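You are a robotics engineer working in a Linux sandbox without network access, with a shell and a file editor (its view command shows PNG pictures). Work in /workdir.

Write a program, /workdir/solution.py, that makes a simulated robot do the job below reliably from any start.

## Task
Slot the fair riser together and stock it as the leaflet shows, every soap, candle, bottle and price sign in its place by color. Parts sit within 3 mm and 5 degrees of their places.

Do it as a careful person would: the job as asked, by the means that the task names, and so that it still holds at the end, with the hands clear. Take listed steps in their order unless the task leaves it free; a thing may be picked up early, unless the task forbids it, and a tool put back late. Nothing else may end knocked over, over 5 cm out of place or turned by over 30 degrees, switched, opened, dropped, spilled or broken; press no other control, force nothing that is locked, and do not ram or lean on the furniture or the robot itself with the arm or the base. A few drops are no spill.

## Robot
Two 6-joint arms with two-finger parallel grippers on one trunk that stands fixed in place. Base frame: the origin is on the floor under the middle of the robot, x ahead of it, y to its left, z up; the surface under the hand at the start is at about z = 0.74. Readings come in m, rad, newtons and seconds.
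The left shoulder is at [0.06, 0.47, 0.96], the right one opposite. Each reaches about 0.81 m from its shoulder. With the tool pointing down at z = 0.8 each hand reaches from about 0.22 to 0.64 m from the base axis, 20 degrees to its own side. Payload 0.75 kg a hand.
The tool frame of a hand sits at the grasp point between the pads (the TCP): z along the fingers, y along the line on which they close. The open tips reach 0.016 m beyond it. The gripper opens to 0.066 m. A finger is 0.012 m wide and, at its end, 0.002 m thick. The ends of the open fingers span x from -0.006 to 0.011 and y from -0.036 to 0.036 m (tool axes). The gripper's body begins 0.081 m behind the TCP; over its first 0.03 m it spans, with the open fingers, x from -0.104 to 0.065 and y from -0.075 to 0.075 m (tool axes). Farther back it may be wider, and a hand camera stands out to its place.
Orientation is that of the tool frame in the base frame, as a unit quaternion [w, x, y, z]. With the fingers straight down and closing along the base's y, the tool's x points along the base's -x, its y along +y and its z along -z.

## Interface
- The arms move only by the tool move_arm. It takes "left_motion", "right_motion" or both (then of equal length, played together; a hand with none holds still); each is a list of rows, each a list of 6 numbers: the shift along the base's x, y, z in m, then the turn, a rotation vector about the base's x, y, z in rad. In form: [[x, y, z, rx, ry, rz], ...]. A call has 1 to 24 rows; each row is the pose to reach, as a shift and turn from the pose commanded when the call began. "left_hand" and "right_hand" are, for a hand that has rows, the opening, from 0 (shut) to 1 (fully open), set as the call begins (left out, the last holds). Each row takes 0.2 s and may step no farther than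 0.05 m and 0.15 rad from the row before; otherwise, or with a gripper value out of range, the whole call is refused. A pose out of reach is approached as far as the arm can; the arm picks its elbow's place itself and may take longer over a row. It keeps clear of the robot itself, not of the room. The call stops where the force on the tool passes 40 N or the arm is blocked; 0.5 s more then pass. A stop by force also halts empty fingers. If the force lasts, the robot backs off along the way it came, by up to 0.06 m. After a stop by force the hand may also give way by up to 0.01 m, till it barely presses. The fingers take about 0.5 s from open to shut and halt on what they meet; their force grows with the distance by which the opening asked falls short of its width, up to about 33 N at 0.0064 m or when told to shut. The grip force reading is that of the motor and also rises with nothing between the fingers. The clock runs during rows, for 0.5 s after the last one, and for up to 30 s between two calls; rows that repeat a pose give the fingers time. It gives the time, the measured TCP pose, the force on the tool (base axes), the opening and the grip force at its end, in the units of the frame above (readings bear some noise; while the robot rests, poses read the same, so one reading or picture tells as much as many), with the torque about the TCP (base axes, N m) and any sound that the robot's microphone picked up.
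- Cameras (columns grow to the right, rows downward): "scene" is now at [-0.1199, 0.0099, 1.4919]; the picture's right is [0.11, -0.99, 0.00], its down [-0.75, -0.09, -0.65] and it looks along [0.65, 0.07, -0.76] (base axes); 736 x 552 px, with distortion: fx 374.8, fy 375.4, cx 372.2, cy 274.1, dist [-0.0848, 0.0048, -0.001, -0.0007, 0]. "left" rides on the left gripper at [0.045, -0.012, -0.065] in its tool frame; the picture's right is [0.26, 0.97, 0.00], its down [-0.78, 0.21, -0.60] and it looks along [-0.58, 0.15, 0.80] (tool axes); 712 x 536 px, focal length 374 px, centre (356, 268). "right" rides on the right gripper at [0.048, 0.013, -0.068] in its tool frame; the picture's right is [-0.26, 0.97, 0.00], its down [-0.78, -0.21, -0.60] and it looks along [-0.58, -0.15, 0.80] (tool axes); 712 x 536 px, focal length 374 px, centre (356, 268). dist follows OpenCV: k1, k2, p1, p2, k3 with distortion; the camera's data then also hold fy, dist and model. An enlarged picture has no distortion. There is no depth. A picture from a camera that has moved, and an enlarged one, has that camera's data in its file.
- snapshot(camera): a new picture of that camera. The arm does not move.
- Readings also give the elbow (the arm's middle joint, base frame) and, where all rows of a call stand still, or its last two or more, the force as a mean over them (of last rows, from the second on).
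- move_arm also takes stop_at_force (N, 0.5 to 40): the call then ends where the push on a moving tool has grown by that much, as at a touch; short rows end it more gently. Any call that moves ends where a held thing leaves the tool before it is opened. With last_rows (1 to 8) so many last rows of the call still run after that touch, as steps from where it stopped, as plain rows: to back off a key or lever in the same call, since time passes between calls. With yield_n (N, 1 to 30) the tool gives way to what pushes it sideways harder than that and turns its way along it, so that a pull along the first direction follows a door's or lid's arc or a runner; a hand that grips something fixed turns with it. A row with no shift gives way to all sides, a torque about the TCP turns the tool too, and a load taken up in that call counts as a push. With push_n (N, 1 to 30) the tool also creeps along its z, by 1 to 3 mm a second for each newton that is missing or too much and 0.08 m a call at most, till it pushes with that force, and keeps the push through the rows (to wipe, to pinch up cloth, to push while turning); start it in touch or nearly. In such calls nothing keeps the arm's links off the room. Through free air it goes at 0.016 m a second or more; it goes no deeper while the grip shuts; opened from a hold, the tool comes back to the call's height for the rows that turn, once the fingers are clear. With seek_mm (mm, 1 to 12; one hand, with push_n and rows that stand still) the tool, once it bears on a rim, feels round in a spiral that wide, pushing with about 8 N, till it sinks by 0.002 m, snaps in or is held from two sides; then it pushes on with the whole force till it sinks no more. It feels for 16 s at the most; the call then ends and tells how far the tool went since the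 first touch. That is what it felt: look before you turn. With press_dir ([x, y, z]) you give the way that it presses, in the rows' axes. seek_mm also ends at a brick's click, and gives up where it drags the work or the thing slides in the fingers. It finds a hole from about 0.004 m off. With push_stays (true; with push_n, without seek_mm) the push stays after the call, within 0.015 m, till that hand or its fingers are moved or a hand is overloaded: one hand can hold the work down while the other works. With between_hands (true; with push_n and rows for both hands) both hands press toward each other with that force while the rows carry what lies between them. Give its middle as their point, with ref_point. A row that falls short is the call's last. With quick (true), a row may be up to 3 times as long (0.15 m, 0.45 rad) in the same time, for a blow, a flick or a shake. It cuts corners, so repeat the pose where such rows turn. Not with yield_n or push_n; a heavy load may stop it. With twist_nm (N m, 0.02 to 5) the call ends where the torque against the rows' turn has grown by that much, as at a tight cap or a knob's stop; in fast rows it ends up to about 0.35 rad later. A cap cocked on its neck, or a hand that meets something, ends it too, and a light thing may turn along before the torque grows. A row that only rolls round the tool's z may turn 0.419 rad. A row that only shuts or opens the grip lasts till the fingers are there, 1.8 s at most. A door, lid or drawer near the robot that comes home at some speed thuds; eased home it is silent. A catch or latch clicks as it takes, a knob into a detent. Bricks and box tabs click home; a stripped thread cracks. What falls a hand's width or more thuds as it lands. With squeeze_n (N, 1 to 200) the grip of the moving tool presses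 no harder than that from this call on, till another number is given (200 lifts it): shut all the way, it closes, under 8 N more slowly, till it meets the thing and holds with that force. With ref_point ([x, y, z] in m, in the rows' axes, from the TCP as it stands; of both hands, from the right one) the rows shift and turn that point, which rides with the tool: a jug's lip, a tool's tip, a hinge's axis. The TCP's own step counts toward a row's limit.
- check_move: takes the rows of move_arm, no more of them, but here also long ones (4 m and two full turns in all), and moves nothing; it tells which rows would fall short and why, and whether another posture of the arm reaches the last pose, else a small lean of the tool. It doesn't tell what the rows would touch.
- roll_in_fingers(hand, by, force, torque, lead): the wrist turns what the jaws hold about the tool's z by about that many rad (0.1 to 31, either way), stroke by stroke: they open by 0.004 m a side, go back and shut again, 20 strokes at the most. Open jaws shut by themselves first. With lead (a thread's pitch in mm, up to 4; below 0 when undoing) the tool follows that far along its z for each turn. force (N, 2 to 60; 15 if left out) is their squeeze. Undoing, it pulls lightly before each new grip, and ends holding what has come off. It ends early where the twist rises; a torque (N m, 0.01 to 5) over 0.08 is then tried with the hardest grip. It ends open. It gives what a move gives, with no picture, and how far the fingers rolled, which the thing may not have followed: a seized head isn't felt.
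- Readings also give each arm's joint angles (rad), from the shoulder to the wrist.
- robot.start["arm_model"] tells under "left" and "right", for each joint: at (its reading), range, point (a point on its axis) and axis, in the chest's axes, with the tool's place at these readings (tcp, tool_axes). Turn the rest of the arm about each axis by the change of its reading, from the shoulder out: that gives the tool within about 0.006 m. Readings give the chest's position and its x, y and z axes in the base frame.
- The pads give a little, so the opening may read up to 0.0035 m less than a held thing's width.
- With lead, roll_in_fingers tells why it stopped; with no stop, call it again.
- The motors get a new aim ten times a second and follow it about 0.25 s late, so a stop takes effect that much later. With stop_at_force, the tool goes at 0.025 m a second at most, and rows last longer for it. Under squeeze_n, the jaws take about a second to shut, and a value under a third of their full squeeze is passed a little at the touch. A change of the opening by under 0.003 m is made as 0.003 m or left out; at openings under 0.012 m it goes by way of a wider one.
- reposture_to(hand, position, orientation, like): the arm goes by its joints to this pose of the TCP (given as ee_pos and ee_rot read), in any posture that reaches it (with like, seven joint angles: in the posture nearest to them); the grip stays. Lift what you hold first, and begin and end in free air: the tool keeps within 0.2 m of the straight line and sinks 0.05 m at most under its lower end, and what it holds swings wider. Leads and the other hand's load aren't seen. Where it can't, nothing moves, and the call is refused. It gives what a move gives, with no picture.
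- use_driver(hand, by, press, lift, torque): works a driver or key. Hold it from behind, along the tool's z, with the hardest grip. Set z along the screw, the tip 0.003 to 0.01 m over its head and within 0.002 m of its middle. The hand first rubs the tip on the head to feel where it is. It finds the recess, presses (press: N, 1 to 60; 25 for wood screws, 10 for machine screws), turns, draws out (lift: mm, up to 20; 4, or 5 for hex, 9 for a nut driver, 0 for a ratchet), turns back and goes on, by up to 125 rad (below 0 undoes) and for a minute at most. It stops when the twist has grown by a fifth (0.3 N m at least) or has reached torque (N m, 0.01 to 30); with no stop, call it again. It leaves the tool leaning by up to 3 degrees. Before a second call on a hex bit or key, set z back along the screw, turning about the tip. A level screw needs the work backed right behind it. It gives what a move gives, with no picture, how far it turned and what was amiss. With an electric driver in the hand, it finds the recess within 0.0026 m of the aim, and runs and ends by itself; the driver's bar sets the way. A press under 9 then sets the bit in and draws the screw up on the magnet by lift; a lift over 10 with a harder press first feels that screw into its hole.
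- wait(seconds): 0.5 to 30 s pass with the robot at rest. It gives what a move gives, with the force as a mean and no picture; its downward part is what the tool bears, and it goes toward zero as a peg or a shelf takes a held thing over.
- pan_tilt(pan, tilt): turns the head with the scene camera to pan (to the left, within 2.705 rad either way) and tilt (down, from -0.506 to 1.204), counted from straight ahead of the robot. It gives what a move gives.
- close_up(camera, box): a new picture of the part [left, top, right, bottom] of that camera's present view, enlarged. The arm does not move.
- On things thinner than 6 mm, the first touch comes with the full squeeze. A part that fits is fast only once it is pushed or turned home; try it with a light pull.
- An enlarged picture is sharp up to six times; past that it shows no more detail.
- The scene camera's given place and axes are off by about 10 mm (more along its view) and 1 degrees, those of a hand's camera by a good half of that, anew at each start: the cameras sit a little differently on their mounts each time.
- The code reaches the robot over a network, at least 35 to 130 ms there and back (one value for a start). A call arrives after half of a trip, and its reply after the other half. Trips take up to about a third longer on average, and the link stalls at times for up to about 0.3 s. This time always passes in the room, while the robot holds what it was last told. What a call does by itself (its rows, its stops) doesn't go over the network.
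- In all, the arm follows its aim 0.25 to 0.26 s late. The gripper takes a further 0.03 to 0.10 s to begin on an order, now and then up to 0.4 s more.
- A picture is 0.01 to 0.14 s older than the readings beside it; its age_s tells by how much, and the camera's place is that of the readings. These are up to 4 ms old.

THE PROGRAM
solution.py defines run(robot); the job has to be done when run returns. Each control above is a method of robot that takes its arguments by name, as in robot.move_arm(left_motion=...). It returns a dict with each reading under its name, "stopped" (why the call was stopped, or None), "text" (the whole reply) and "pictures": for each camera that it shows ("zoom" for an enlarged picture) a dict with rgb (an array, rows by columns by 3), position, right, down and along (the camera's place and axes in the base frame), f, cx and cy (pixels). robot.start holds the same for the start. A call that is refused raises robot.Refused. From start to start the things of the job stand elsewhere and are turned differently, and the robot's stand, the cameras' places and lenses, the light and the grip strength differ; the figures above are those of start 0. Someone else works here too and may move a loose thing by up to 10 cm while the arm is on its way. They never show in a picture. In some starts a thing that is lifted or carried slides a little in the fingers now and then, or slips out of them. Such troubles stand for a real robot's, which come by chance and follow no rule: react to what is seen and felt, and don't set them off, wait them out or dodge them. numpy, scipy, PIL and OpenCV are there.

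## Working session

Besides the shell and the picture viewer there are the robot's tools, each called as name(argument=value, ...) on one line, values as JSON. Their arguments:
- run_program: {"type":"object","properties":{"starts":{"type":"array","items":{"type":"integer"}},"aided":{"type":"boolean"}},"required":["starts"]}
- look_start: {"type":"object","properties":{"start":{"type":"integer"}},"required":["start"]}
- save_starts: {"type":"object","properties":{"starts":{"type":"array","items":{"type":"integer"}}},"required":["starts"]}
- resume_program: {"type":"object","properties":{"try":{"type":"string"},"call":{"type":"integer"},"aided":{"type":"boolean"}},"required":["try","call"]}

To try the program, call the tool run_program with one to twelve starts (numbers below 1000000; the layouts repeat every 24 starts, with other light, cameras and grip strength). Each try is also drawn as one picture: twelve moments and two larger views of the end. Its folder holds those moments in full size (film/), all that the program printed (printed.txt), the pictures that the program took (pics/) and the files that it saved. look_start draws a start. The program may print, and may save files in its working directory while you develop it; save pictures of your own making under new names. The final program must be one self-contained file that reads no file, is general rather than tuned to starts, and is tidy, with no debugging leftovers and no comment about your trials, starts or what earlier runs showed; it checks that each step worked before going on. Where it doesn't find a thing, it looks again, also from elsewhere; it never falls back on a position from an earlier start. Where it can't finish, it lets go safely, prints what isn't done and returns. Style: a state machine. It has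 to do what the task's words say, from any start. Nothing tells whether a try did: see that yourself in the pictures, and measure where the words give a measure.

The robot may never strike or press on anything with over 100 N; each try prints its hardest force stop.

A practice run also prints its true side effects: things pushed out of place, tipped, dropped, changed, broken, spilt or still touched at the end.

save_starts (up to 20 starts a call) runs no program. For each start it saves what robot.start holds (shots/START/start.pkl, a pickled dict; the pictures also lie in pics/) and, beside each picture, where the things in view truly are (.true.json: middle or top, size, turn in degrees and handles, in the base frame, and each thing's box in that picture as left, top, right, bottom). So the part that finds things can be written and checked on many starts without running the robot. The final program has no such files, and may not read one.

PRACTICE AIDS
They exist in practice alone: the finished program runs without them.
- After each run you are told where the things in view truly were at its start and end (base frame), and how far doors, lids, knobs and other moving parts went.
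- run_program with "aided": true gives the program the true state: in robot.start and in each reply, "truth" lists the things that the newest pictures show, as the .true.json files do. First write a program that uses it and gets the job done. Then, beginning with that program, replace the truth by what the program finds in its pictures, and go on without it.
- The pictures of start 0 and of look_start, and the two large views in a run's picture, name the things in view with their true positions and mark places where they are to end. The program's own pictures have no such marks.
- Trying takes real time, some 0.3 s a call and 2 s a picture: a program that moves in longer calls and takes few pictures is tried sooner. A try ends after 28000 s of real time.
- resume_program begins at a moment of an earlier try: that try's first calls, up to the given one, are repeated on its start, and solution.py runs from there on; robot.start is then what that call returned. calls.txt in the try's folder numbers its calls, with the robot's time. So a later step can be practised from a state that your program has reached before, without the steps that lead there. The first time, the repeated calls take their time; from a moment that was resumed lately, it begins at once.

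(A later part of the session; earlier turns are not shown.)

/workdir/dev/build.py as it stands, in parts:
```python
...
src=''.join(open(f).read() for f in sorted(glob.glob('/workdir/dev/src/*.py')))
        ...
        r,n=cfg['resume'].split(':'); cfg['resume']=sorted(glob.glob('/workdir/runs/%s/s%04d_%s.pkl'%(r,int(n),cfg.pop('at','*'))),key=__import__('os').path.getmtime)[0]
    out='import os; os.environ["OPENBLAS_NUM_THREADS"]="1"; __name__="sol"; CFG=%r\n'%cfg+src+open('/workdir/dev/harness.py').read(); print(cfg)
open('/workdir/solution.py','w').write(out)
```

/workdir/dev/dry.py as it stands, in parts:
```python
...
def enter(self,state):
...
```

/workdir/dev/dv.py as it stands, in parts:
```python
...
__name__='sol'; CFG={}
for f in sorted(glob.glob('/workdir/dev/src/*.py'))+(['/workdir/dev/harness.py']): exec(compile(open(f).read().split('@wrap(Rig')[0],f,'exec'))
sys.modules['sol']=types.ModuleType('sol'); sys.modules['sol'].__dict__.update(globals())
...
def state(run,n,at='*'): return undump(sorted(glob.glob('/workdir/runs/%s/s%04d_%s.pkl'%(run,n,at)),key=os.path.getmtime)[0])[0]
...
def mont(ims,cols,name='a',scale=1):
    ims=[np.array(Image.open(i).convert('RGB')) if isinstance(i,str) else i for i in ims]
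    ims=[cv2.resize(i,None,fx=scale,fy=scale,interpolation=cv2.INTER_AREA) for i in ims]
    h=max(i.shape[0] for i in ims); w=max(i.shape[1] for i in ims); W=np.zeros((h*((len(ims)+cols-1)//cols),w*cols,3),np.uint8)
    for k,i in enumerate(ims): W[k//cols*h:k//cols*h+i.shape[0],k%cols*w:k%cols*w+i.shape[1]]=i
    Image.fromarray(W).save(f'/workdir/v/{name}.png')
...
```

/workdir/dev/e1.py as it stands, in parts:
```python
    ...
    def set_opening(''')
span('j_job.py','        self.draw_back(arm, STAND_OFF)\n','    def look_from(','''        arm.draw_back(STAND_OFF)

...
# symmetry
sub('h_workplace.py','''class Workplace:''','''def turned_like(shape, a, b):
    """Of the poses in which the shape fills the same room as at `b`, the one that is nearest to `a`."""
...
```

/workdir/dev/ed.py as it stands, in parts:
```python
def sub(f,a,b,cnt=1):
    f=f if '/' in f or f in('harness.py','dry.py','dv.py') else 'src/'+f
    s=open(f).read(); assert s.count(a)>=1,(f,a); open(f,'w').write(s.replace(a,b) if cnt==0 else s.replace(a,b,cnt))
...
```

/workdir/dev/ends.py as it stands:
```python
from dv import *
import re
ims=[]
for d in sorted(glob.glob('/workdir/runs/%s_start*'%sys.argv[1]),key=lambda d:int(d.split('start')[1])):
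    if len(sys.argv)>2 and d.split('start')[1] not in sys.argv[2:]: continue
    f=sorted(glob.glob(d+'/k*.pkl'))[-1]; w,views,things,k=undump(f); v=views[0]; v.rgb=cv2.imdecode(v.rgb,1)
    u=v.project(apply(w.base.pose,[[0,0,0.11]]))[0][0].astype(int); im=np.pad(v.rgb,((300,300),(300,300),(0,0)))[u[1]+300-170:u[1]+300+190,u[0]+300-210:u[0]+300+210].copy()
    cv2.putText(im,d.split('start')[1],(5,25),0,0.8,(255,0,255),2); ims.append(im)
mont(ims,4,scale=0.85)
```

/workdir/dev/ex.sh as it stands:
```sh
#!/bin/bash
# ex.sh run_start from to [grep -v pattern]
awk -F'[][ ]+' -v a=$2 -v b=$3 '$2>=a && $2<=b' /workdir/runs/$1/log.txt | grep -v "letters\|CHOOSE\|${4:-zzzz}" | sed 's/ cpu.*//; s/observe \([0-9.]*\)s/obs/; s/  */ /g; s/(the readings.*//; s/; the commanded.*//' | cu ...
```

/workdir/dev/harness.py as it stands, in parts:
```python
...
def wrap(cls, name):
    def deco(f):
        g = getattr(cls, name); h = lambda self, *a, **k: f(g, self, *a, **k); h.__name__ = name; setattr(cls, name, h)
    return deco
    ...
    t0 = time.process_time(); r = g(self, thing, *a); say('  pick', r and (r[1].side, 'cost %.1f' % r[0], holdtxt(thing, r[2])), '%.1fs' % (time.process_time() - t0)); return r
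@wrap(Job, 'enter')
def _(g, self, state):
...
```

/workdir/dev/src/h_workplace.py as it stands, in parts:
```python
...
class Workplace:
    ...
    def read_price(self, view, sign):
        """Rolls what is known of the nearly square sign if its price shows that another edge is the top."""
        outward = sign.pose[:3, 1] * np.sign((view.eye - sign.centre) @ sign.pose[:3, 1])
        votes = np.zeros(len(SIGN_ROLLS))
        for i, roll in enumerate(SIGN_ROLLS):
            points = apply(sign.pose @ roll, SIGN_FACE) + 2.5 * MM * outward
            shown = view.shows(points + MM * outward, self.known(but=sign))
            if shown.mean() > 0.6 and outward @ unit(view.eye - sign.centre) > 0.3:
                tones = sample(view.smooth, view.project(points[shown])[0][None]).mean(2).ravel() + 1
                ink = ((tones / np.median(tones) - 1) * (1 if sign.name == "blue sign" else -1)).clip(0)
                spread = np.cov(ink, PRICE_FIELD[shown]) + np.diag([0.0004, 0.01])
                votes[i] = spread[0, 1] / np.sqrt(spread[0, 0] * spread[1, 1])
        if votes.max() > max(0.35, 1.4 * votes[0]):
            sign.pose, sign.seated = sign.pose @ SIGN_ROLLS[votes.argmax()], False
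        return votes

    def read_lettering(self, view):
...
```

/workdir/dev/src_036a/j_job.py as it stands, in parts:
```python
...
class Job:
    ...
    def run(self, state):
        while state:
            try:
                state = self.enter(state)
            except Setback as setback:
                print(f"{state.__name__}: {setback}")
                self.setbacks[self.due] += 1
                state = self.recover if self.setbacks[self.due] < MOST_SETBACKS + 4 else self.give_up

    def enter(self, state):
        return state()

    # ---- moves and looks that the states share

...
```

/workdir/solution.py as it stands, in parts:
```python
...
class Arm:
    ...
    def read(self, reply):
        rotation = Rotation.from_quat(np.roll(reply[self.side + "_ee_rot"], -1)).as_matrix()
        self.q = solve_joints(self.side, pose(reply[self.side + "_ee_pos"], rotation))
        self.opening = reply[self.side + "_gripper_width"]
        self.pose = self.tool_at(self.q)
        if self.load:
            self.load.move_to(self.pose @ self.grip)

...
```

```bash
cd /workdir/dev; python - <<'E'
from ed import *
sub('j_job.py','state = self.enter(state)','state = state()')
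sub('j_job.py','''    def enter(self, state):
        return state()

''','')
sub('h_workplace.py','''        return votes
''','')
s=open('build.py').read().replace("%cfg+src+open","%cfg+src.replace('state = state()','state = self.enter(state)')+open"); open('build.py','w').write(s)
sub('dv.py',"open(f).read().split('@wrap(Rig')[0]","open(f).read().replace('state = state()','state = self.enter(state)').split('@wrap(Rig')[0]")
sub('harness.py',"@wrap(Job, 'enter')","Job.enter = lambda self, state: state()\n@wrap(Job, 'enter')")
E
python dry.py 6 | cut -c1-200; python build.py "moves=1, fits=1, most=20"; python -c "import ast;ast.parse(open('/workdir/solution.py').read())"; rm -rf src_036a; cp -r src src_036; df -h /workdir | tail -1
```

```text
6 sim 1174 cpu 14 | lesi R L! 0 | risi R 0 | sosh L 0 | cash L 0 | bosh L 1 | he R L 0 | ra R 2 | blbo R set_down L 0 | whbo R 1 | orbo R 0 | yeca R 2 | reca R 1 | teca R 0 | piso L 0 | grso L 1 | pus
{'moves': 1, 'fits': 1, 'most': 20}
/dev/vda        252G   19G   63G  23% /
```

run_program(starts=[48,49,52,54,55,56,57,58,60,64,66,70])

```text
start 48: the program ran to its end; ended at 1425 s after 803 calls; force stops 0; side effects: none; picture: runs/036_start48/film.png
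truly, at the start (base frame, m): riser base middle [0.5, 0.096, 0.756], turned -90.0 degrees; stepped side middle [0.468, -0.164, 0.861], turned 0.0 degrees; stepped side middle [0.468, -0.201, 0.861], turned 0.0 degrees; front rail middle [0.465, -0.094, 0.762], turned 0.0 degrees; header sign middle [0.465, -0.128, 0.777], turned 0.0 degrees; soap shelf middle [0.465, 0.394, 0.755], turned 0.0 degrees; pink guest soap middle [0.296, 0.039, 0.77], turned 25.0 degrees; green guest soap middle [0.325, 0.181, 0.77], turned -90.0 degrees; purple guest soap middle [0.311, 0.114, 0.77], turned 144.0 degrees; pink price sign middle [0.349, -0.259, 0.771], turned -90.0 degrees; candle shelf middle [0.431, 0.501, 0.755], turned -9.0 degrees; yellow travel candle middle [0.487, -0.317, 0.766], turned -90.0 degrees; red travel candle middle [0.534, -0.403, 0.757], turned 14.0 degrees; teal travel candle middle [0.402, -0.386, 0.757], turned 162.0 degrees; yellow price sign middle [0.313, -0.259, 0.771], turned -90.0 degrees; bottle shelf middle [0.465, 0.306, 0.755], turned 0.0 degrees
truly, at the end (base frame, m): riser base middle [0.5, 0.096, 0.756], turned -90.0 degrees; stepped side middle [0.501, 0.232, 0.865], turned 0.0 degrees; stepped side middle [0.501, -0.04, 0.865], turned 0.0 degrees; front rail middle [0.39, 0.096, 0.776], turned 90.0 degrees; header sign middle [0.612, 0.095, 0.964], turned -90.0 degrees; soap shelf middle [0.438, 0.096, 0.801], turned -90.0 degrees; pink guest soap middle [0.438, 0.19, 0.823], turned -90.0 degrees; green guest soap middle [0.439, 0.127, 0.823], turned 91.0 degrees; purple guest soap middle [0.439, 0.064, 0.823], turned 90.0 degrees; pink price sign middle [0.439, 0.001, 0.819], turned 90.0 degrees; candle shelf middle [0.502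, 0.096, 0.837], turned -90.0 degrees; yellow travel candle middle [0.502, 0.19, 0.855], turned -38.0 degrees; red travel candle middle [0.501, 0.128, 0.855], turned 112.0 degrees; teal travel candle middle [0.503, 0.066, 0.855], turned -58.0 degrees; yellow price sign middle [0.503, 0.001, 0.855], turned 90.0 degrees; bottle shelf middle [0.566, 0.096, 0.873], turned -90.0 degrees
591 align: the pink soap is not seen in the hand
seated 20

start 49: the program ran to its end; ended at 1824 s after 1001 calls; force stops 0; side effects: none; picture: runs/036_start49/film.png
truly, at the start (base frame, m): riser base middle [0.55, 0.146, 0.756], turned -90.0 degrees; stepped side middle [0.518, -0.114, 0.861], turned 0.0 degrees; stepped side middle [0.518, -0.151, 0.861], turned 0.0 degrees; front rail middle [0.515, -0.044, 0.762], turned 0.0 degrees; header sign middle [0.515, -0.078, 0.777], turned 0.0 degrees; soap shelf middle [0.515, 0.444, 0.755], turned 0.0 degrees; pink guest soap middle [0.375, 0.061, 0.77], turned -90.0 degrees; green guest soap middle [0.375, 0.231, 0.77], turned -90.0 degrees; purple guest soap middle [0.351, 0.15, 0.77], turned -134.0 degrees; pink price sign middle [0.399, -0.209, 0.771], turned -90.0 degrees; candle shelf middle [0.548, 0.61, 0.753], turned -16.0 degrees; yellow travel candle middle [0.57, -0.33, 0.757], turned 0.0 degrees; red travel candle middle [0.651, -0.347, 0.757], turned 79.0 degrees; teal travel candle middle [0.451, -0.348, 0.757], turned 4.0 degrees; yellow price sign middle [0.363, -0.209, 0.771], turned -90.0 degrees; bottle shelf middle [0.515, 0.356, 0.755], turned 0.0 degrees
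truly, at the end (base frame, m): riser base middle [0.55, 0.146, 0.756], turned -90.0 degrees; stepped side middle [0.55, 0.282, 0.865], turned 0.0 degrees; stepped side middle [0.551, 0.01, 0.865], turned 0.0 degrees; front rail middle [0.439, 0.146, 0.776], turned -90.0 degrees; header sign middle [0.661, 0.146, 0.964], turned 90.0 degrees; soap shelf middle [0.488, 0.146, 0.801], turned -90.0 degrees; pink guest soap middle [0.489, 0.24, 0.823], turned -90.0 degrees; green guest soap middle [0.489, 0.177, 0.823], turned 90.0 degrees; purple guest soap middle [0.489, 0.114, 0.823], turned 90.0 degrees; pink price sign middle [0.489, 0.051, 0.819], turned -90.0 degrees; candle shelf middle [0.551, 0.145, 0.837], turned -90.0 degrees; yellow travel candle middle [0.552, 0.24, 0.855], turned -22.0 degrees; red travel candle middle [0.551, 0.177, 0.855], turned 174.0 degrees; teal travel candle middle [0.552, 0.113, 0.855], turned -144.0 degrees; yellow price sign middle [0.552, 0.049, 0.855], turned -90.0 degrees; bottle shelf middle [0.616, 0.145, 0.873], turned -90.0 degrees
461 approach: the blue bottle is not where it was
477 approach: the blue bottle is not where it was
624 approach: the red candle is not where it was
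seated 20

start 52: the program ran to its end; ended at 287 s after 131 calls; force stops 0; side effects: none; picture: runs/036_start52/film.png
truly, at the start (base frame, m): riser base middle [0.5, 0.096, 0.756], turned -90.0 degrees; stepped side middle [0.468, -0.164, 0.861], turned 0.0 degrees; stepped side middle [0.468, -0.201, 0.861], turned 0.0 degrees; front rail middle [0.465, -0.094, 0.762], turned 0.0 degrees; header sign middle [0.465, -0.128, 0.777], turned 0.0 degrees; soap shelf middle [0.465, 0.394, 0.755], turned 0.0 degrees; pink guest soap middle [0.325, 0.011, 0.77], turned -90.0 degrees; green guest soap middle [0.325, 0.181, 0.77], turned -90.0 degrees; purple guest soap middle [0.279, 0.106, 0.766], turned 3.0 degrees; pink price sign middle [0.349, -0.259, 0.771], turned -90.0 degrees; candle shelf middle [0.465, 0.482, 0.755], turned 0.0 degrees; yellow travel candle middle [0.462, -0.343, 0.766], turned -110.0 degrees; red travel candle middle [0.532, -0.393, 0.757], turned -12.0 degrees; teal travel candle middle [0.383, -0.358, 0.762], turned 175.0 degrees; yellow price sign middle [0.313, -0.259, 0.771], turned -90.0 degrees; bottle shelf middle [0.465, 0.306, 0.755], turned 0.0 degrees
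truly, at the end (base frame, m): riser base middle [0.5, 0.096, 0.756], turned -90.0 degrees; stepped side middle [0.354, 0.057, 0.79], turned -28.0 degrees; stepped side middle [0.468, -0.201, 0.861], turned 0.0 degrees; front rail middle [0.465, -0.094, 0.762], turned 0.0 degrees; header sign middle [0.465, -0.128, 0.777], turned 0.0 degrees; soap shelf middle [0.465, 0.394, 0.755], turned 0.0 degrees; pink guest soap middle [0.325, 0.011, 0.77], turned -90.0 degrees; green guest soap middle [0.325, 0.181, 0.77], turned -90.0 degrees; purple guest soap middle [0.279, 0.106, 0.766], turned 3.0 degrees; pink price sign middle [0.349, -0.259, 0.771], turned -90.0 degrees; candle shelf middle [0.465, 0.482, 0.755], turned 0.0 degrees; red travel candle middle [0.532, -0.393, 0.757], turned -12.0 degrees; teal travel candle middle [0.383, -0.358, 0.762], turned 175.0 degrees; yellow price sign middle [0.313, -0.259, 0.771], turned -90.0 degrees; bottle shelf middle [0.465, 0.306, 0.755], turned 0.0 degrees; blue salt bottle middle [0.657, -0.273, 0.771], turned -145.0 degrees
36 approach: the left side is not seen in the other hand
43 approach: the left side is not seen in the other hand
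50 approach: the left side is not seen in the other hand
57 approach: the left side is not seen in the other hand
64 approach: the left side is not seen in the other hand
71 approach: the left side is not seen in the other hand
78 approach: the left side is not seen in the other hand
85 approach: the left side is not seen in the other hand
92 approach: the left side is not seen in the other hand
99 approach: the left side is not seen in the other hand
106 approach: the left side is not seen in the other hand
113 approach: the left side is not seen in the other hand
120 approach: the left side is not seen in the other hand
127 approach: the left side is not seen in the other hand
128 put_away: no room to put the left side down
128 put_away: no room to put the left side down
128 put_away: no room to put the left side down
128 put_away: no room to put the left side down
131 Not done: left side, right side, soap shelf, candle shelf, bottle shelf, header, rail, blue bottle, white bottle, orange bottle, yellow candle, red candle, teal candle, pink soap, green soap, purple soap, blue sign, yellow sign, pink sign
seated 1

start 54: the program ran to its end; ended at 980 s after 571 calls; force stops 0; side effects: none; picture: runs/036_start54/film.png
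truly, at the start (base frame, m): riser base middle [0.444, 0.054, 0.756], turned -91.0 degrees; stepped side middle [0.408, -0.205, 0.861], turned -1.0 degrees; stepped side middle [0.407, -0.242, 0.861], turned -1.0 degrees; front rail middle [0.406, -0.135, 0.762], turned -1.0 degrees; header sign middle [0.405, -0.169, 0.777], turned -1.0 degrees; soap shelf middle [0.415, 0.352, 0.755], turned -1.0 degrees; pink guest soap middle [0.261, -0.002, 0.77], turned -128.0 degrees; green guest soap middle [0.228, 0.129, 0.761], turned 83.0 degrees; purple guest soap middle [0.244, 0.061, 0.77], turned -50.0 degrees; pink price sign middle [0.287, -0.298, 0.771], turned -91.0 degrees; candle shelf middle [0.409, 0.52, 0.753], turned -161.0 degrees; yellow travel candle middle [0.486, -0.375, 0.766], turned -135.0 degrees; red travel candle middle [0.581, -0.434, 0.757], turned 44.0 degrees; teal travel candle middle [0.343, -0.448, 0.757], turned 70.0 degrees; yellow price sign middle [0.251, -0.298, 0.771], turned -91.0 degrees; bottle shelf middle [0.413, 0.265, 0.755], turned -1.0 degrees
truly, at the end (base frame, m): riser base middle [0.444, 0.054, 0.756], turned -91.0 degrees; stepped side middle [0.447, 0.19, 0.865], turned -1.0 degrees; stepped side middle [0.443, -0.082, 0.865], turned -1.0 degrees; front rail middle [0.334, 0.055, 0.776], turned 89.0 degrees; header sign middle [0.556, 0.052, 0.964], turned 89.0 degrees; soap shelf middle [0.382, 0.055, 0.801], turned -91.0 degrees; pink guest soap middle [0.261, -0.002, 0.77], turned -128.0 degrees; green guest soap middle [0.228, 0.129, 0.761], turned 83.0 degrees; purple guest soap middle [0.244, 0.061, 0.77], turned -50.0 degrees; pink price sign middle [0.287, -0.298, 0.771], turned -91.0 degrees; candle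 shelf middle [0.446, 0.053, 0.837], turned -91.0 degrees; yellow travel candle middle [0.447, 0.149, 0.855], turned -55.0 degrees; red travel candle middle [0.446, 0.086, 0.855], turned 116.0 degrees; teal travel candle middle [0.445, 0.023, 0.855], turned -151.0 degrees; yellow price sign middle [0.251, -0.298, 0.771], turned -91.0 degrees; bottle shelf middle [0.51, 0.052, 0.873], turned -91.0 degrees
364 hand_over: the right arm stopped: stopped in row 5 (right hand): the held thing left the tool; the commanded pose is now the measured one
374 plan: no way to take the blue bottle
537 plan: no way to take the blue bottle
543 plan: no way to take the blue bottle
549 plan: no way to take the blue bottle
555 plan: no way to take the blue bottle
561 plan: no way to take the blue bottle
567 plan: no way to take the blue bottle
571 Not done: blue bottle, pink soap, green soap, purple soap, blue sign, yellow sign, pink sign
seated 13

start 55: the program ran to its end; ended at 2299 s after 1248 calls; force stops 0; side effects: none; picture: runs/036_start55/film.png
truly, at the start (base frame, m): riser base middle [0.515, 0.184, 0.756], turned 90.0 degrees; stepped side middle [0.468, -0.064, 0.861], turned 0.0 degrees; stepped side middle [0.468, -0.101, 0.861], turned 0.0 degrees; front rail middle [0.465, 0.006, 0.762], turned 0.0 degrees; header sign middle [0.465, -0.028, 0.777], turned 0.0 degrees; soap shelf middle [0.465, 0.494, 0.755], turned 0.0 degrees; pink guest soap middle [0.325, 0.111, 0.77], turned -90.0 degrees; green guest soap middle [0.298, 0.272, 0.77], turned 121.0 degrees; purple guest soap middle [0.325, 0.196, 0.77], turned -90.0 degrees; pink price sign middle [0.349, -0.159, 0.771], turned -90.0 degrees; candle shelf middle [0.518, 0.667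, 0.753], turned -44.0 degrees; yellow travel candle middle [0.571, -0.302, 0.757], turned 102.0 degrees; red travel candle middle [0.61, -0.23, 0.766], turned -177.0 degrees; teal travel candle middle [0.416, -0.3, 0.757], turned 128.0 degrees; yellow price sign middle [0.313, -0.159, 0.771], turned -90.0 degrees; bottle shelf middle [0.465, 0.406, 0.755], turned 0.0 degrees
truly, at the end (base frame, m): riser base middle [0.48, 0.203, 0.756], turned -90.0 degrees; stepped side middle [0.481, 0.067, 0.865], turned 0.0 degrees; stepped side middle [0.482, 0.339, 0.865], turned 0.0 degrees; front rail middle [0.37, 0.204, 0.776], turned -90.0 degrees; header sign middle [0.592, 0.203, 0.964], turned -90.0 degrees; soap shelf middle [0.419, 0.204, 0.801], turned -90.0 degrees; pink guest soap middle [0.42, 0.298, 0.823], turned 90.0 degrees; green guest soap middle [0.419, 0.236, 0.823], turned 90.0 degrees; purple guest soap middle [0.419, 0.172, 0.823], turned 90.0 degrees; pink price sign middle [0.419, 0.109, 0.819], turned -90.0 degrees; candle shelf middle [0.482, 0.204, 0.837], turned -90.0 degrees; yellow travel candle middle [0.484, 0.298, 0.855], turned -49.0 degrees; red travel candle middle [0.483, 0.235, 0.855], turned -55.0 degrees; teal travel candle middle [0.482, 0.172, 0.855], turned -24.0 degrees; yellow price sign middle [0.482, 0.109, 0.855], turned -90.0 degrees; bottle shelf middle [0.546, 0.203, 0.873], turned -90.0 degrees
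731 bring: the left arm stopped: stopped in row 4 (left hand): the held thing left the tool; the commanded pose is now the measured one
1186 withdraw: the yellow sign does not go in
seated 20

start 56: the program ran to its end; ended at 1405 s after 801 calls; force stops 0; side effects: none; picture: runs/036_start56/film.png
truly, at the start (base frame, m): riser base middle [0.45, 0.096, 0.756], turned -90.0 degrees; stepped side middle [0.418, -0.164, 0.861], turned 0.0 degrees; stepped side middle [0.418, -0.201, 0.861], turned 0.0 degrees; front rail middle [0.415, -0.094, 0.762], turned 0.0 degrees; header sign middle [0.415, -0.128, 0.777], turned 0.0 degrees; soap shelf middle [0.415, 0.394, 0.755], turned 0.0 degrees; pink guest soap middle [0.265, 0.022, 0.77], turned 38.0 degrees; green guest soap middle [0.272, 0.205, 0.77], turned -28.0 degrees; purple guest soap middle [0.234, 0.106, 0.767], turned 171.0 degrees; pink price sign middle [0.299, -0.259, 0.771], turned -90.0 degrees; candle shelf middle [0.405, 0.474, 0.755], turned 2.0 degrees; yellow travel candle middle [0.456, -0.367, 0.761], turned 77.0 degrees; red travel candle middle [0.558, -0.324, 0.766], turned -124.0 degrees; teal travel candle middle [0.361, -0.355, 0.763], turned -92.0 degrees; yellow price sign middle [0.263, -0.259, 0.771], turned -90.0 degrees; bottle shelf middle [0.415, 0.306, 0.755], turned 0.0 degrees
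truly, at the end (base frame, m): riser base middle [0.45, 0.096, 0.756], turned -90.0 degrees; stepped side middle [0.451, 0.232, 0.865], turned 0.0 degrees; stepped side middle [0.451, -0.04, 0.865], turned 0.0 degrees; front rail middle [0.34, 0.096, 0.776], turned 90.0 degrees; header sign middle [0.562, 0.096, 0.964], turned 90.0 degrees; soap shelf middle [0.388, 0.096, 0.801], turned -90.0 degrees; pink guest soap middle [0.388, 0.19, 0.823], turned 90.0 degrees; green guest soap middle [0.389, 0.127, 0.823], turned -90.0 degrees; purple guest soap middle [0.388, 0.064, 0.823], turned -90.0 degrees; pink price sign middle [0.388, 0.001, 0.819], turned 90.0 degrees; candle shelf middle [0.452, 0.096, 0.837], turned -90.0 degrees; yellow travel candle middle [0.452, 0.19, 0.855], turned 87.0 degrees; red travel candle middle [0.451, 0.128, 0.855], turned -42.0 degrees; teal travel candle middle [0.452, 0.066, 0.855], turned 51.0 degrees; yellow price sign middle [0.452, 0.001, 0.855], turned 90.0 degrees; bottle shelf middle [0.516, 0.096, 0.873], turned -90.0 degrees
seated 20

start 57: the program ran to its end; ended at 1225 s after 737 calls; force stops 0; side effects: none; picture: runs/036_start57/film.png
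truly, at the start (base frame, m): riser base middle [0.5, 0.246, 0.756], turned -90.0 degrees; stepped side middle [0.468, -0.014, 0.861], turned 0.0 degrees; stepped side middle [0.468, -0.051, 0.861], turned 0.0 degrees; front rail middle [0.465, 0.056, 0.762], turned 0.0 degrees; header sign middle [0.465, 0.022, 0.777], turned 0.0 degrees; soap shelf middle [0.465, 0.544, 0.755], turned 0.0 degrees; pink guest soap middle [0.304, 0.144, 0.77], turned 47.0 degrees; green guest soap middle [0.325, 0.331, 0.77], turned -90.0 degrees; purple guest soap middle [0.298, 0.246, 0.77], turned -88.0 degrees; pink price sign middle [0.349, -0.109, 0.771], turned -90.0 degrees; candle shelf middle [0.487, 0.641, 0.755], turned -177.0 degrees; yellow travel candle middle [0.478, -0.238, 0.757], turned 88.0 degrees; red travel candle middle [0.566, -0.225, 0.757], turned -138.0 degrees; teal travel candle middle [0.373, -0.192, 0.766], turned -30.0 degrees; yellow price sign middle [0.313, -0.109, 0.771], turned -90.0 degrees; bottle shelf middle [0.465, 0.456, 0.755], turned 0.0 degrees
truly, at the end (base frame, m): riser base middle [0.5, 0.246, 0.756], turned -90.0 degrees; stepped side middle [0.501, 0.381, 0.865], turned 0.0 degrees; stepped side middle [0.501, 0.109, 0.865], turned 0.0 degrees; front rail middle [0.39, 0.245, 0.776], turned -90.0 degrees; header sign middle [0.612, 0.245, 0.964], turned -90.0 degrees; soap shelf middle [0.438, 0.245, 0.801], turned -90.0 degrees; pink guest soap middle [0.439, 0.339, 0.823], turned -90.0 degrees; green guest soap middle [0.439, 0.277, 0.823], turned -90.0 degrees; purple guest soap middle [0.438, 0.213, 0.823], turned 91.0 degrees; pink price sign middle [0.438, 0.149, 0.819], turned -90.0 degrees; candle shelf middle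 [0.502, 0.245, 0.837], turned -90.0 degrees; yellow travel candle middle [0.503, 0.339, 0.855], turned -148.0 degrees; red travel candle middle [0.503, 0.276, 0.855], turned 95.0 degrees; teal travel candle middle [0.504, 0.213, 0.855], turned 73.0 degrees; yellow price sign middle [0.503, 0.148, 0.855], turned -90.0 degrees; bottle shelf middle [0.566, 0.245, 0.873], turned -90.0 degrees
seated 20

start 58: the program ran to its end; ended at 1449 s after 789 calls; force stops 0; side effects: none; picture: runs/036_start58/film.png
truly, at the start (base frame, m): riser base middle [0.45, 0.146, 0.756], turned -90.0 degrees; stepped side middle [0.418, -0.114, 0.861], turned 0.0 degrees; stepped side middle [0.418, -0.151, 0.861], turned 0.0 degrees; front rail middle [0.415, -0.044, 0.762], turned 0.0 degrees; header sign middle [0.415, -0.078, 0.777], turned 0.0 degrees; soap shelf middle [0.415, 0.444, 0.755], turned 0.0 degrees; pink guest soap middle [0.224, 0.083, 0.765], turned 144.0 degrees; green guest soap middle [0.248, 0.222, 0.77], turned 122.0 degrees; purple guest soap middle [0.235, 0.149, 0.768], turned 155.0 degrees; pink price sign middle [0.299, -0.209, 0.771], turned -90.0 degrees; candle shelf middle [0.44, 0.55, 0.755], turned 172.0 degrees; yellow travel candle middle [0.409, -0.352, 0.757], turned 0.0 degrees; red travel candle middle [0.511, -0.323, 0.757], turned -87.0 degrees; teal travel candle middle [0.359, -0.267, 0.766], turned -90.0 degrees; yellow price sign middle [0.263, -0.209, 0.771], turned -90.0 degrees; bottle shelf middle [0.415, 0.356, 0.755], turned 0.0 degrees
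truly, at the end (base frame, m): riser base middle [0.45, 0.146, 0.756], turned -90.0 degrees; stepped side middle [0.451, 0.282, 0.865], turned 0.0 degrees; stepped side middle [0.451, 0.01, 0.865], turned 0.0 degrees; front rail middle [0.34, 0.145, 0.776], turned -90.0 degrees; header sign middle [0.562, 0.146, 0.964], turned -90.0 degrees; soap shelf middle [0.388, 0.145, 0.801], turned -90.0 degrees; pink guest soap middle [0.388, 0.239, 0.823], turned -90.0 degrees; green guest soap middle [0.389, 0.176, 0.823], turned 90.0 degrees; purple guest soap middle [0.389, 0.113, 0.823], turned 90.0 degrees; pink price sign middle [0.388, 0.05, 0.819], turned 90.0 degrees; candle shelf middle [0.452, 0.145, 0.837], turned -90.0 degrees; yellow travel candle middle [0.453, 0.239, 0.855], turned 100.0 degrees; red travel candle middle [0.451, 0.178, 0.855], turned 4.0 degrees; teal travel candle middle [0.452, 0.115, 0.855], turned 149.0 degrees; yellow price sign middle [0.452, 0.05, 0.855], turned 90.0 degrees; bottle shelf middle [0.516, 0.146, 0.873], turned -90.0 degrees
653 approach: the blue sign is not where it was
666 approach: the blue sign is not where it was
seated 20

start 60: the program ran to its end; ended at 1749 s after 972 calls; force stops 0; side effects: none; picture: runs/036_start60/film.png
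truly, at the start (base frame, m): riser base middle [0.51, 0.196, 0.756], turned -90.0 degrees; stepped side middle [0.477, -0.063, 0.861], turned 0.0 degrees; stepped side middle [0.477, -0.1, 0.861], turned 0.0 degrees; front rail middle [0.475, 0.007, 0.762], turned 0.0 degrees; header sign middle [0.475, -0.027, 0.777], turned 0.0 degrees; soap shelf middle [0.478, 0.495, 0.755], turned 0.0 degrees; pink guest soap middle [0.319, 0.135, 0.77], turned 177.0 degrees; green guest soap middle [0.308, 0.291, 0.77], turned 141.0 degrees; purple guest soap middle [0.336, 0.197, 0.77], turned -90.0 degrees; pink price sign middle [0.358, -0.158, 0.771], turned -90.0 degrees; candle shelf middle [0.496, 0.653, 0.754], turned -29.0 degrees; yellow travel candle middle [0.483, -0.228, 0.766], turned 178.0 degrees; red travel candle middle [0.546, -0.303, 0.757], turned 157.0 degrees; teal travel candle middle [0.386, -0.234, 0.766], turned 139.0 degrees; yellow price sign middle [0.322, -0.157, 0.771], turned -90.0 degrees; bottle shelf middle [0.477, 0.407, 0.755], turned 0.0 degrees
truly, at the end (base frame, m): riser base middle [0.511, 0.196, 0.756], turned -90.0 degrees; stepped side middle [0.512, 0.059, 0.865], turned 0.0 degrees; stepped side middle [0.513, 0.331, 0.865], turned 0.0 degrees; front rail middle [0.401, 0.196, 0.776], turned -90.0 degrees; header sign middle [0.623, 0.195, 0.964], turned 90.0 degrees; soap shelf middle [0.449, 0.195, 0.801], turned -90.0 degrees; pink guest soap middle [0.451, 0.289, 0.823], turned -90.0 degrees; green guest soap middle [0.45, 0.227, 0.823], turned -90.0 degrees; purple guest soap middle [0.449, 0.163, 0.823], turned 90.0 degrees; pink price sign middle [0.449, 0.1, 0.819], turned -90.0 degrees; candle shelf middle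 [0.513, 0.195, 0.837], turned -90.0 degrees; yellow travel candle middle [0.514, 0.289, 0.855], turned -113.0 degrees; red travel candle middle [0.514, 0.226, 0.855], turned -15.0 degrees; teal travel candle middle [0.513, 0.163, 0.855], turned -106.0 degrees; yellow price sign middle [0.513, 0.099, 0.855], turned -90.0 degrees; bottle shelf middle [0.577, 0.195, 0.873], turned -90.0 degrees
279 approach: the rail is not where it was
293 approach: the rail is not where it was
306 grasp: the left arm can't reach
323 bring: the left arm stopped: stopped in row 4 (left hand): the held thing left the tool; the commanded pose is now the measured one
350 approach: the rail is not seen in the other hand
403 approach: the blue bottle is not where it was
468 approach: the white bottle is not where it was
533 approach: the orange bottle is not where it was
654 approach: the red candle is not where it was
850 bring: the left arm stopped: stopped in row 21 (left hand): the held thing left the tool; the commanded pose is now the measured one
seated 20

start 64: the program ran to its end; ended at 1539 s after 848 calls; force stops 0; side effects: none; picture: runs/036_start64/film.png
truly, at the start (base frame, m): riser base middle [0.451, 0.157, 0.756], turned -90.0 degrees; stepped side middle [0.419, -0.103, 0.861], turned 0.0 degrees; stepped side middle [0.419, -0.14, 0.861], turned 0.0 degrees; front rail middle [0.416, -0.033, 0.762], turned 0.0 degrees; header sign middle [0.416, -0.067, 0.777], turned 0.0 degrees; soap shelf middle [0.417, 0.455, 0.755], turned 0.0 degrees; pink guest soap middle [0.277, 0.121, 0.77], turned 24.0 degrees; green guest soap middle [0.253, 0.29, 0.77], turned -131.0 degrees; purple guest soap middle [0.289, 0.175, 0.77], turned 89.0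 degrees; pink price sign middle [0.3, -0.198, 0.771], turned -90.0 degrees; candle shelf middle [0.417, 0.543, 0.755], turned 0.0 degrees; yellow travel candle middle [0.434, -0.281, 0.766], turned -23.0 degrees; red travel candle middle [0.51, -0.28, 0.766], turned 15.0 degrees; teal travel candle middle [0.33, -0.269, 0.766], turned -37.0 degrees; yellow price sign middle [0.264, -0.198, 0.771], turned -90.0 degrees; bottle shelf middle [0.447, 0.366, 0.755], turned 1.0 degrees
truly, at the end (base frame, m): riser base middle [0.452, 0.157, 0.756], turned -90.0 degrees; stepped side middle [0.453, 0.293, 0.865], turned 0.0 degrees; stepped side middle [0.452, 0.021, 0.865], turned 0.0 degrees; front rail middle [0.342, 0.157, 0.776], turned -90.0 degrees; header sign middle [0.564, 0.156, 0.964], turned -90.0 degrees; soap shelf middle [0.39, 0.157, 0.801], turned -90.0 degrees; pink guest soap middle [0.391, 0.251, 0.823], turned -90.0 degrees; green guest soap middle [0.391, 0.188, 0.823], turned -89.0 degrees; purple guest soap middle [0.39, 0.126, 0.823], turned 90.0 degrees; pink price sign middle [0.39, 0.062, 0.819], turned 90.0 degrees; candle shelf middle [0.454, 0.157, 0.837], turned -90.0 degrees; yellow travel candle middle [0.455, 0.251, 0.855], turned -180.0 degrees; red travel candle middle [0.455, 0.188, 0.855], turned -139.0 degrees; teal travel candle middle [0.454, 0.127, 0.855], turned -144.0 degrees; yellow price sign middle [0.454, 0.062, 0.855], turned 90.0 degrees; bottle shelf middle [0.518, 0.156, 0.873], turned -90.0 degrees
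530 bring: the left arm stopped: stopped in row 7 (left hand): the held thing left the tool; the commanded pose is now the measured one
seated 20

start 66: the program ran to its end; ended at 1332 s after 763 calls; force stops 0; side effects: none; picture: runs/036_start66/film.png
truly, at the start (base frame, m): riser base middle [0.449, 0.146, 0.756], turned -90.0 degrees; stepped side middle [0.418, -0.114, 0.861], turned 0.0 degrees; stepped side middle [0.418, -0.151, 0.861], turned 0.0 degrees; front rail middle [0.415, -0.044, 0.762], turned 0.0 degrees; header sign middle [0.415, -0.078, 0.777], turned 0.0 degrees; soap shelf middle [0.415, 0.444, 0.755], turned 0.0 degrees; pink guest soap middle [0.228, 0.078, 0.761], turned 97.0 degrees; green guest soap middle [0.284, 0.241, 0.77], turned 83.0 degrees; purple guest soap middle [0.251, 0.149, 0.77], turned 44.0 degrees; pink price sign middle [0.299, -0.209, 0.771], turned -90.0 degrees; candle shelf middle [0.415, 0.532, 0.755], turned 0.0 degrees; yellow travel candle middle [0.346, -0.344, 0.757], turned 21.0 degrees; red travel candle middle [0.541, -0.312, 0.762], turned 147.0 degrees; teal travel candle middle [0.359, -0.267, 0.766], turned -90.0 degrees; yellow price sign middle [0.263, -0.209, 0.771], turned -90.0 degrees; bottle shelf middle [0.415, 0.356, 0.755], turned 0.0 degrees
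truly, at the end (base frame, m): riser base middle [0.45, 0.146, 0.756], turned -90.0 degrees; stepped side middle [0.451, 0.282, 0.865], turned 0.0 degrees; stepped side middle [0.451, 0.01, 0.865], turned 0.0 degrees; front rail middle [0.34, 0.145, 0.776], turned -90.0 degrees; header sign middle [0.561, 0.146, 0.964], turned -90.0 degrees; soap shelf middle [0.388, 0.145, 0.801], turned -90.0 degrees; pink guest soap middle [0.389, 0.239, 0.823], turned 90.0 degrees; green guest soap middle [0.389, 0.176, 0.823], turned 90.0 degrees; purple guest soap middle [0.389, 0.114, 0.823], turned 90.0 degrees; pink price sign middle [0.388, 0.049, 0.819], turned 90.0 degrees; candle shelf middle [0.451, 0.146, 0.837], turned -90.0 degrees; yellow travel candle middle [0.453, 0.24, 0.855], turned 61.0 degrees; red travel candle middle [0.451, 0.179, 0.855], turned -124.0 degrees; teal travel candle middle [0.452, 0.116, 0.855], turned 135.0 degrees; yellow price sign middle [0.452, 0.051, 0.855], turned 90.0 degrees; bottle shelf middle [0.515, 0.146, 0.873], turned -90.0 degrees
seated 20

start 70: the program ran to its end; ended at 1843 s after 1036 calls; force stops 0; side effects: none; picture: runs/036_start70/film.png
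truly, at the start (base frame, m): riser base middle [0.582, 0.135, 0.756], turned -174.0 degrees; stepped side middle [0.418, -0.114, 0.861], turned 0.0 degrees; stepped side middle [0.418, -0.151, 0.861], turned 0.0 degrees; front rail middle [0.415, -0.044, 0.762], turned 0.0 degrees; header sign middle [0.415, -0.078, 0.777], turned 0.0 degrees; soap shelf middle [0.415, 0.444, 0.755], turned 0.0 degrees; pink guest soap middle [0.31, 0.075, 0.77], turned 108.0 degrees; green guest soap middle [0.271, 0.285, 0.77], turned -86.0 degrees; purple guest soap middle [0.28, 0.168, 0.77], turned 173.0 degrees; pink price sign middle [0.299, -0.209, 0.771], turned -90.0 degrees; candle shelf middle [0.383, 0.592, 0.754], turned -2.0 degrees; yellow travel candle middle [0.421, -0.312, 0.762], turned -174.0 degrees; red travel candle middle [0.558, -0.336, 0.757], turned -162.0 degrees; teal travel candle middle [0.335, -0.273, 0.766], turned 88.0 degrees; yellow price sign middle [0.263, -0.209, 0.771], turned -90.0 degrees; bottle shelf middle [0.415, 0.356, 0.755], turned 0.0 degrees
truly, at the end (base frame, m): riser base middle [0.435, 0.161, 0.756], turned -94.0 degrees; stepped side middle [0.446, 0.296, 0.865], turned -4.0 degrees; stepped side middle [0.427, 0.025, 0.865], turned -4.0 degrees; front rail middle [0.326, 0.168, 0.776], turned -94.0 degrees; header sign middle [0.547, 0.153, 0.964], turned -94.0 degrees; soap shelf middle [0.374, 0.165, 0.801], turned -94.0 degrees; pink guest soap middle [0.38, 0.259, 0.823], turned -92.0 degrees; green guest soap middle [0.375, 0.196, 0.823], turned 87.0 degrees; purple guest soap middle [0.372, 0.133, 0.823], turned 86.0 degrees; pink price sign middle [0.367, 0.069, 0.819], turned 86.0 degrees; candle shelf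 middle [0.438, 0.16, 0.837], turned -94.0 degrees; yellow travel candle middle [0.445, 0.254, 0.855], turned 177.0 degrees; red travel candle middle [0.44, 0.192, 0.855], turned 14.0 degrees; teal travel candle middle [0.435, 0.13, 0.855], turned -17.0 degrees; yellow price sign middle [0.431, 0.065, 0.855], turned 86.0 degrees; bottle shelf middle [0.501, 0.156, 0.873], turned -94.0 degrees
seated 20
```

```bash
cd /workdir/dev; python ends.py 036; W=200 bash ex.sh 036_start52 18 44 | head -50
```

```text
[ 18 39] obs q0.73 n1 r:0.73/224 right(-0.9 -1.2 -0.5 |-0.2 -0.1 -0.1)
[ 18 39] REVIEW 
[ 19 42] move r 1 (0.4 1.0 -0.9 |-0.1 0.1 0.0) F [0.7, -1.4, -6.5] w 66.0
[ 22 42] obs q0.75 n1 S:0.85/1082 base(2.9 -0.1 0.1 |-0.0 0.2 -0.0)
[ 22 42] PLAN left side 
[ 22 42] pick ('right', 'cost 15.4', 'at [ 45. 0. 100.] z [ 0.5 0. -0.87] y [ 0. -1. 0.]') 0.2s
[ 22 42] APPROACH left side right at [ 45. 0. 100.] z [ 0.5 0. -0.87] y [ 0. -1. 0.]
[ 24 51] move r 1 (0.7 1.4 1.3 |0.1 0.0 0.1) F [-0.1, 0.1, 4.3] w 66.0
[ 26 53] obs q0.75 n1 r:0.76/477 key 0.78/167 left side(-0.1 -0.0 -0.1 |-0.0 -0.0 -0.0) right(0.6 -0.2 1.0 |0.2 -0.2 0.1)
[ 27 54] move r 3 (-0.6 0.2 0.2 |0.0 -0.1 -0.0) F [-8.1, -8.2, 1.4] w 22.2
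[ 28 56] move r 6 (-0.2 -0.1 -0.4 |0.2 -0.1 -0.2) F [-8.7, -7.7, 1.5] w 22.2
[ 29 56] obs q0.75 n1 r:0.77/466 key 0.81/202 left side(0.2 -0.1 -0.2 |-0.1 0.0 0.0)
[ 29 56] GRASP left side right 
[ 30 59] move r 6 (-1.0 0.4 0.5 |0.2 -0.1 0.2) F [-8.7, -7.8, 3.9] w 22.2
[ 32 62] move r 7 (-0.9 -0.4 -4.8 |-0.5 0.4 -0.1) F [1.4, 0.5, -9.2] w 7.2
[ 32 62] ROUTE left side right 
[ 32 62] HAND_OVER left side right 
[ 33 66] move r 5 (-1.9 -0.0 -2.0 |-0.5 0.2 0.3) F [-6.3, -13.1, 0.2] w 7.2
[ 33 66] APPROACH left side left at [-63. 6. 54.] z [ 0. -0.97 -0.26] y [1. 0. 0.]
[ 34 71] move l 1 (1.1 -0.0 -0.3 |0.3 0.2 0.0) F [0.7, 0.0, 4.1] w 66.0
[ 36 72] observe FAILED [0.16 0.14 0.13 0.15 0.16 0.15 0.16 0.17 0.17 0.18 0.18 0.22]
[ 36 72] PRINT approach: the left side is not seen in the other hand
[ 36 72] RECOVER left side left 
[ 37 79] move l 1 (0.3 -0.2 0.2 |-0.1 -0.3 -0.1) F [3.0, -0.8, -2.7] w 38.0
[ 37 79] INSPECT left side right 
[ 39 79] obs q0.74 n1 S:0.85/516 key 0.74/32 r:0.78/384 key 0.75/145 left side(1.5 -0.3 0.3 |0.0 0.2 -0.2)
[ 39 79] ROUTE left side right 
[ 39 79] HAND_OVER left side right 
[ 40 81] move r 1 (4.0 -3.2 -2.0 |-0.2 -0.0 -0.6) F [-7.3, -14.2, 0.6] w 7.2
[ 40 81] APPROACH left side left at [-63. 6. 54.] z [ 0. -0.97 -0.26] y [1. 0. 0.]
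[ 41 86] move l 1 (-0.8 -0.8 0.1 |0.0 -0.3 0.2) F [-5.0, 3.6, 2.3] w 38.0
[ 43 87] observe FAILED [0.14 0.12 0.18 0.15 0.13 0.2 0.15 0.15 0.22 0.13 0.14 0.18]
[ 43 87] PRINT approach: the left side is not seen in the other hand
[ 43 87] RECOVER left side left 
[ 44 94] move l 1 (-0.2 -0.8 -1.1 |-0.1 0.6 -0.4) F [6.3, -2.0, 2.5] w 38.0
[ 44 94] INSPECT left side right 
```

View /workdir/v/a.png

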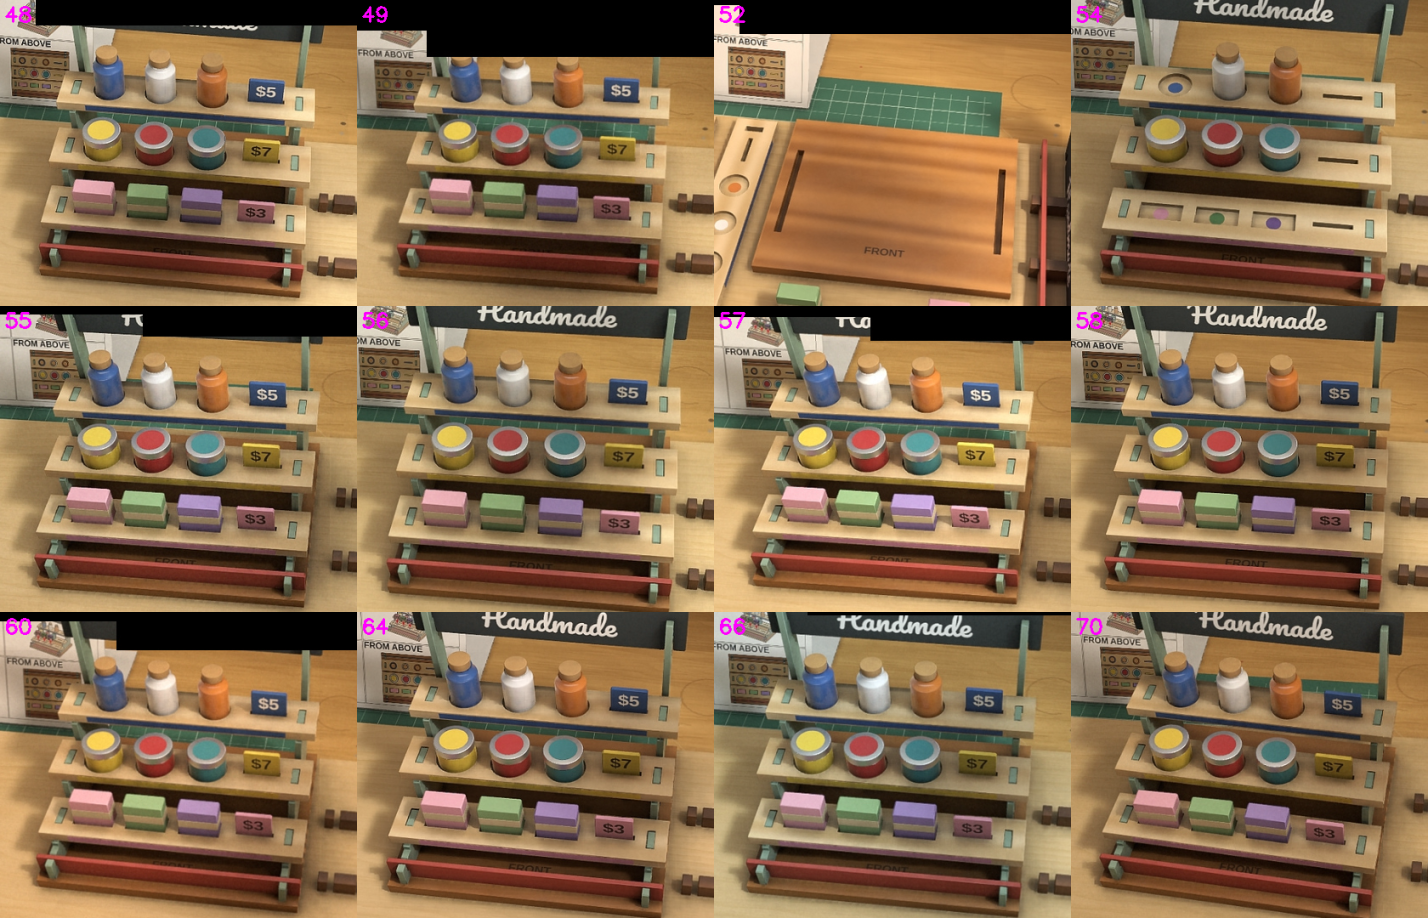

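```bash
cd /workdir/dev; W=220 bash ex.sh 036_start52 0 22 | head -24; python - <<'E'
from dv import *
R='/workdir/runs/036_start52/'
mont([R+'o0036_obs.jpg',R+'o0043_obs.jpg'],2)
E
```

```text
[ 0 0] SURVEY 
[ 7 5] seek ba 0.83 lesi 0.63 risi 0.55 sosh 0.85 cash 0.77 bosh 0.83 he 0.37 ra 0.45 blbo 0.43 whbo 0.53 orbo 0.43 yeca 0.44 reca 0.50 teca 0.55 piso 0.54 grso 0.70 puso 0.73 blsi 0.40 yesi 0.44 pisi 0.52
[ 7 5] CALIBRATE 
[ 8 5] obs q0.55 n12 l:0.55/440 left(-36.8 -13.2 -0.9 |-3.0 -0.9 -2.1) base(-4.0 -0.5 0.2 |-0.2 0.1 0.2)
[ 9 22] move l 1 (-0.9 -0.3 0.9 |0.1 -0.1 -0.2) F [0.8, 0.0, 5.1] w 66.0
[ 10 22] obs q0.51 n12 l:0.51/363 left(1.0 -4.2 -0.5 |0.7 0.2 -0.3) base(0.5 0.5 -0.3 |0.2 -0.0 -0.1)
[ 11 27] move l 1 (-0.7 0.4 1.3 |-0.0 -0.0 0.2) F [-6.1, 1.8, 1.2] w 66.0
[ 12 27] obs q0.51 n12 l:0.51/753 left(-3.2 3.4 -2.5 |-0.7 -0.1 -0.2) base(-0.4 -0.3 0.2 |0.1 -0.0 -0.1)
[ 13 27] obs q0.75 n1 r:0.76/230 right(14.2 -10.2 1.5 |2.1 0.9 -2.8)
[ 14 34] move l 1 (0.8 1.0 -1.1 |-0.0 0.0 -0.1) F [0.8, -0.4, -5.1] w 66.0
[ 15 36] move r 1 (-0.3 0.4 2.2 |0.1 -0.1 -0.1) F [1.1, 0.3, 4.4] w 66.0
[ 16 36] obs q0.73 n1 r:0.73/682 right(-4.0 -3.1 -0.7 |0.1 -0.4 -0.7)
[ 17 39] move r 1 (-0.6 -1.9 -1.0 |0.2 0.4 0.2) F [3.2, 1.5, 3.1] w 66.0
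[ 18 39] obs q0.73 n1 r:0.73/224 right(-0.9 -1.2 -0.5 |-0.2 -0.1 -0.1)
[ 18 39] REVIEW 
[ 19 42] move r 1 (0.4 1.0 -0.9 |-0.1 0.1 0.0) F [0.7, -1.4, -6.5] w 66.0
[ 22 42] obs q0.75 n1 S:0.85/1082 base(2.9 -0.1 0.1 |-0.0 0.2 -0.0)
[ 22 42] PLAN left side 
[ 22 42] pick ('right', 'cost 15.4', 'at [ 45. 0. 100.] z [ 0.5 0. -0.87] y [ 0. -1. 0.]') 0.2s
[ 22 42] APPROACH left side right at [ 45. 0. 100.] z [ 0.5 0. -0.87] y [ 0. -1. 0.]
```

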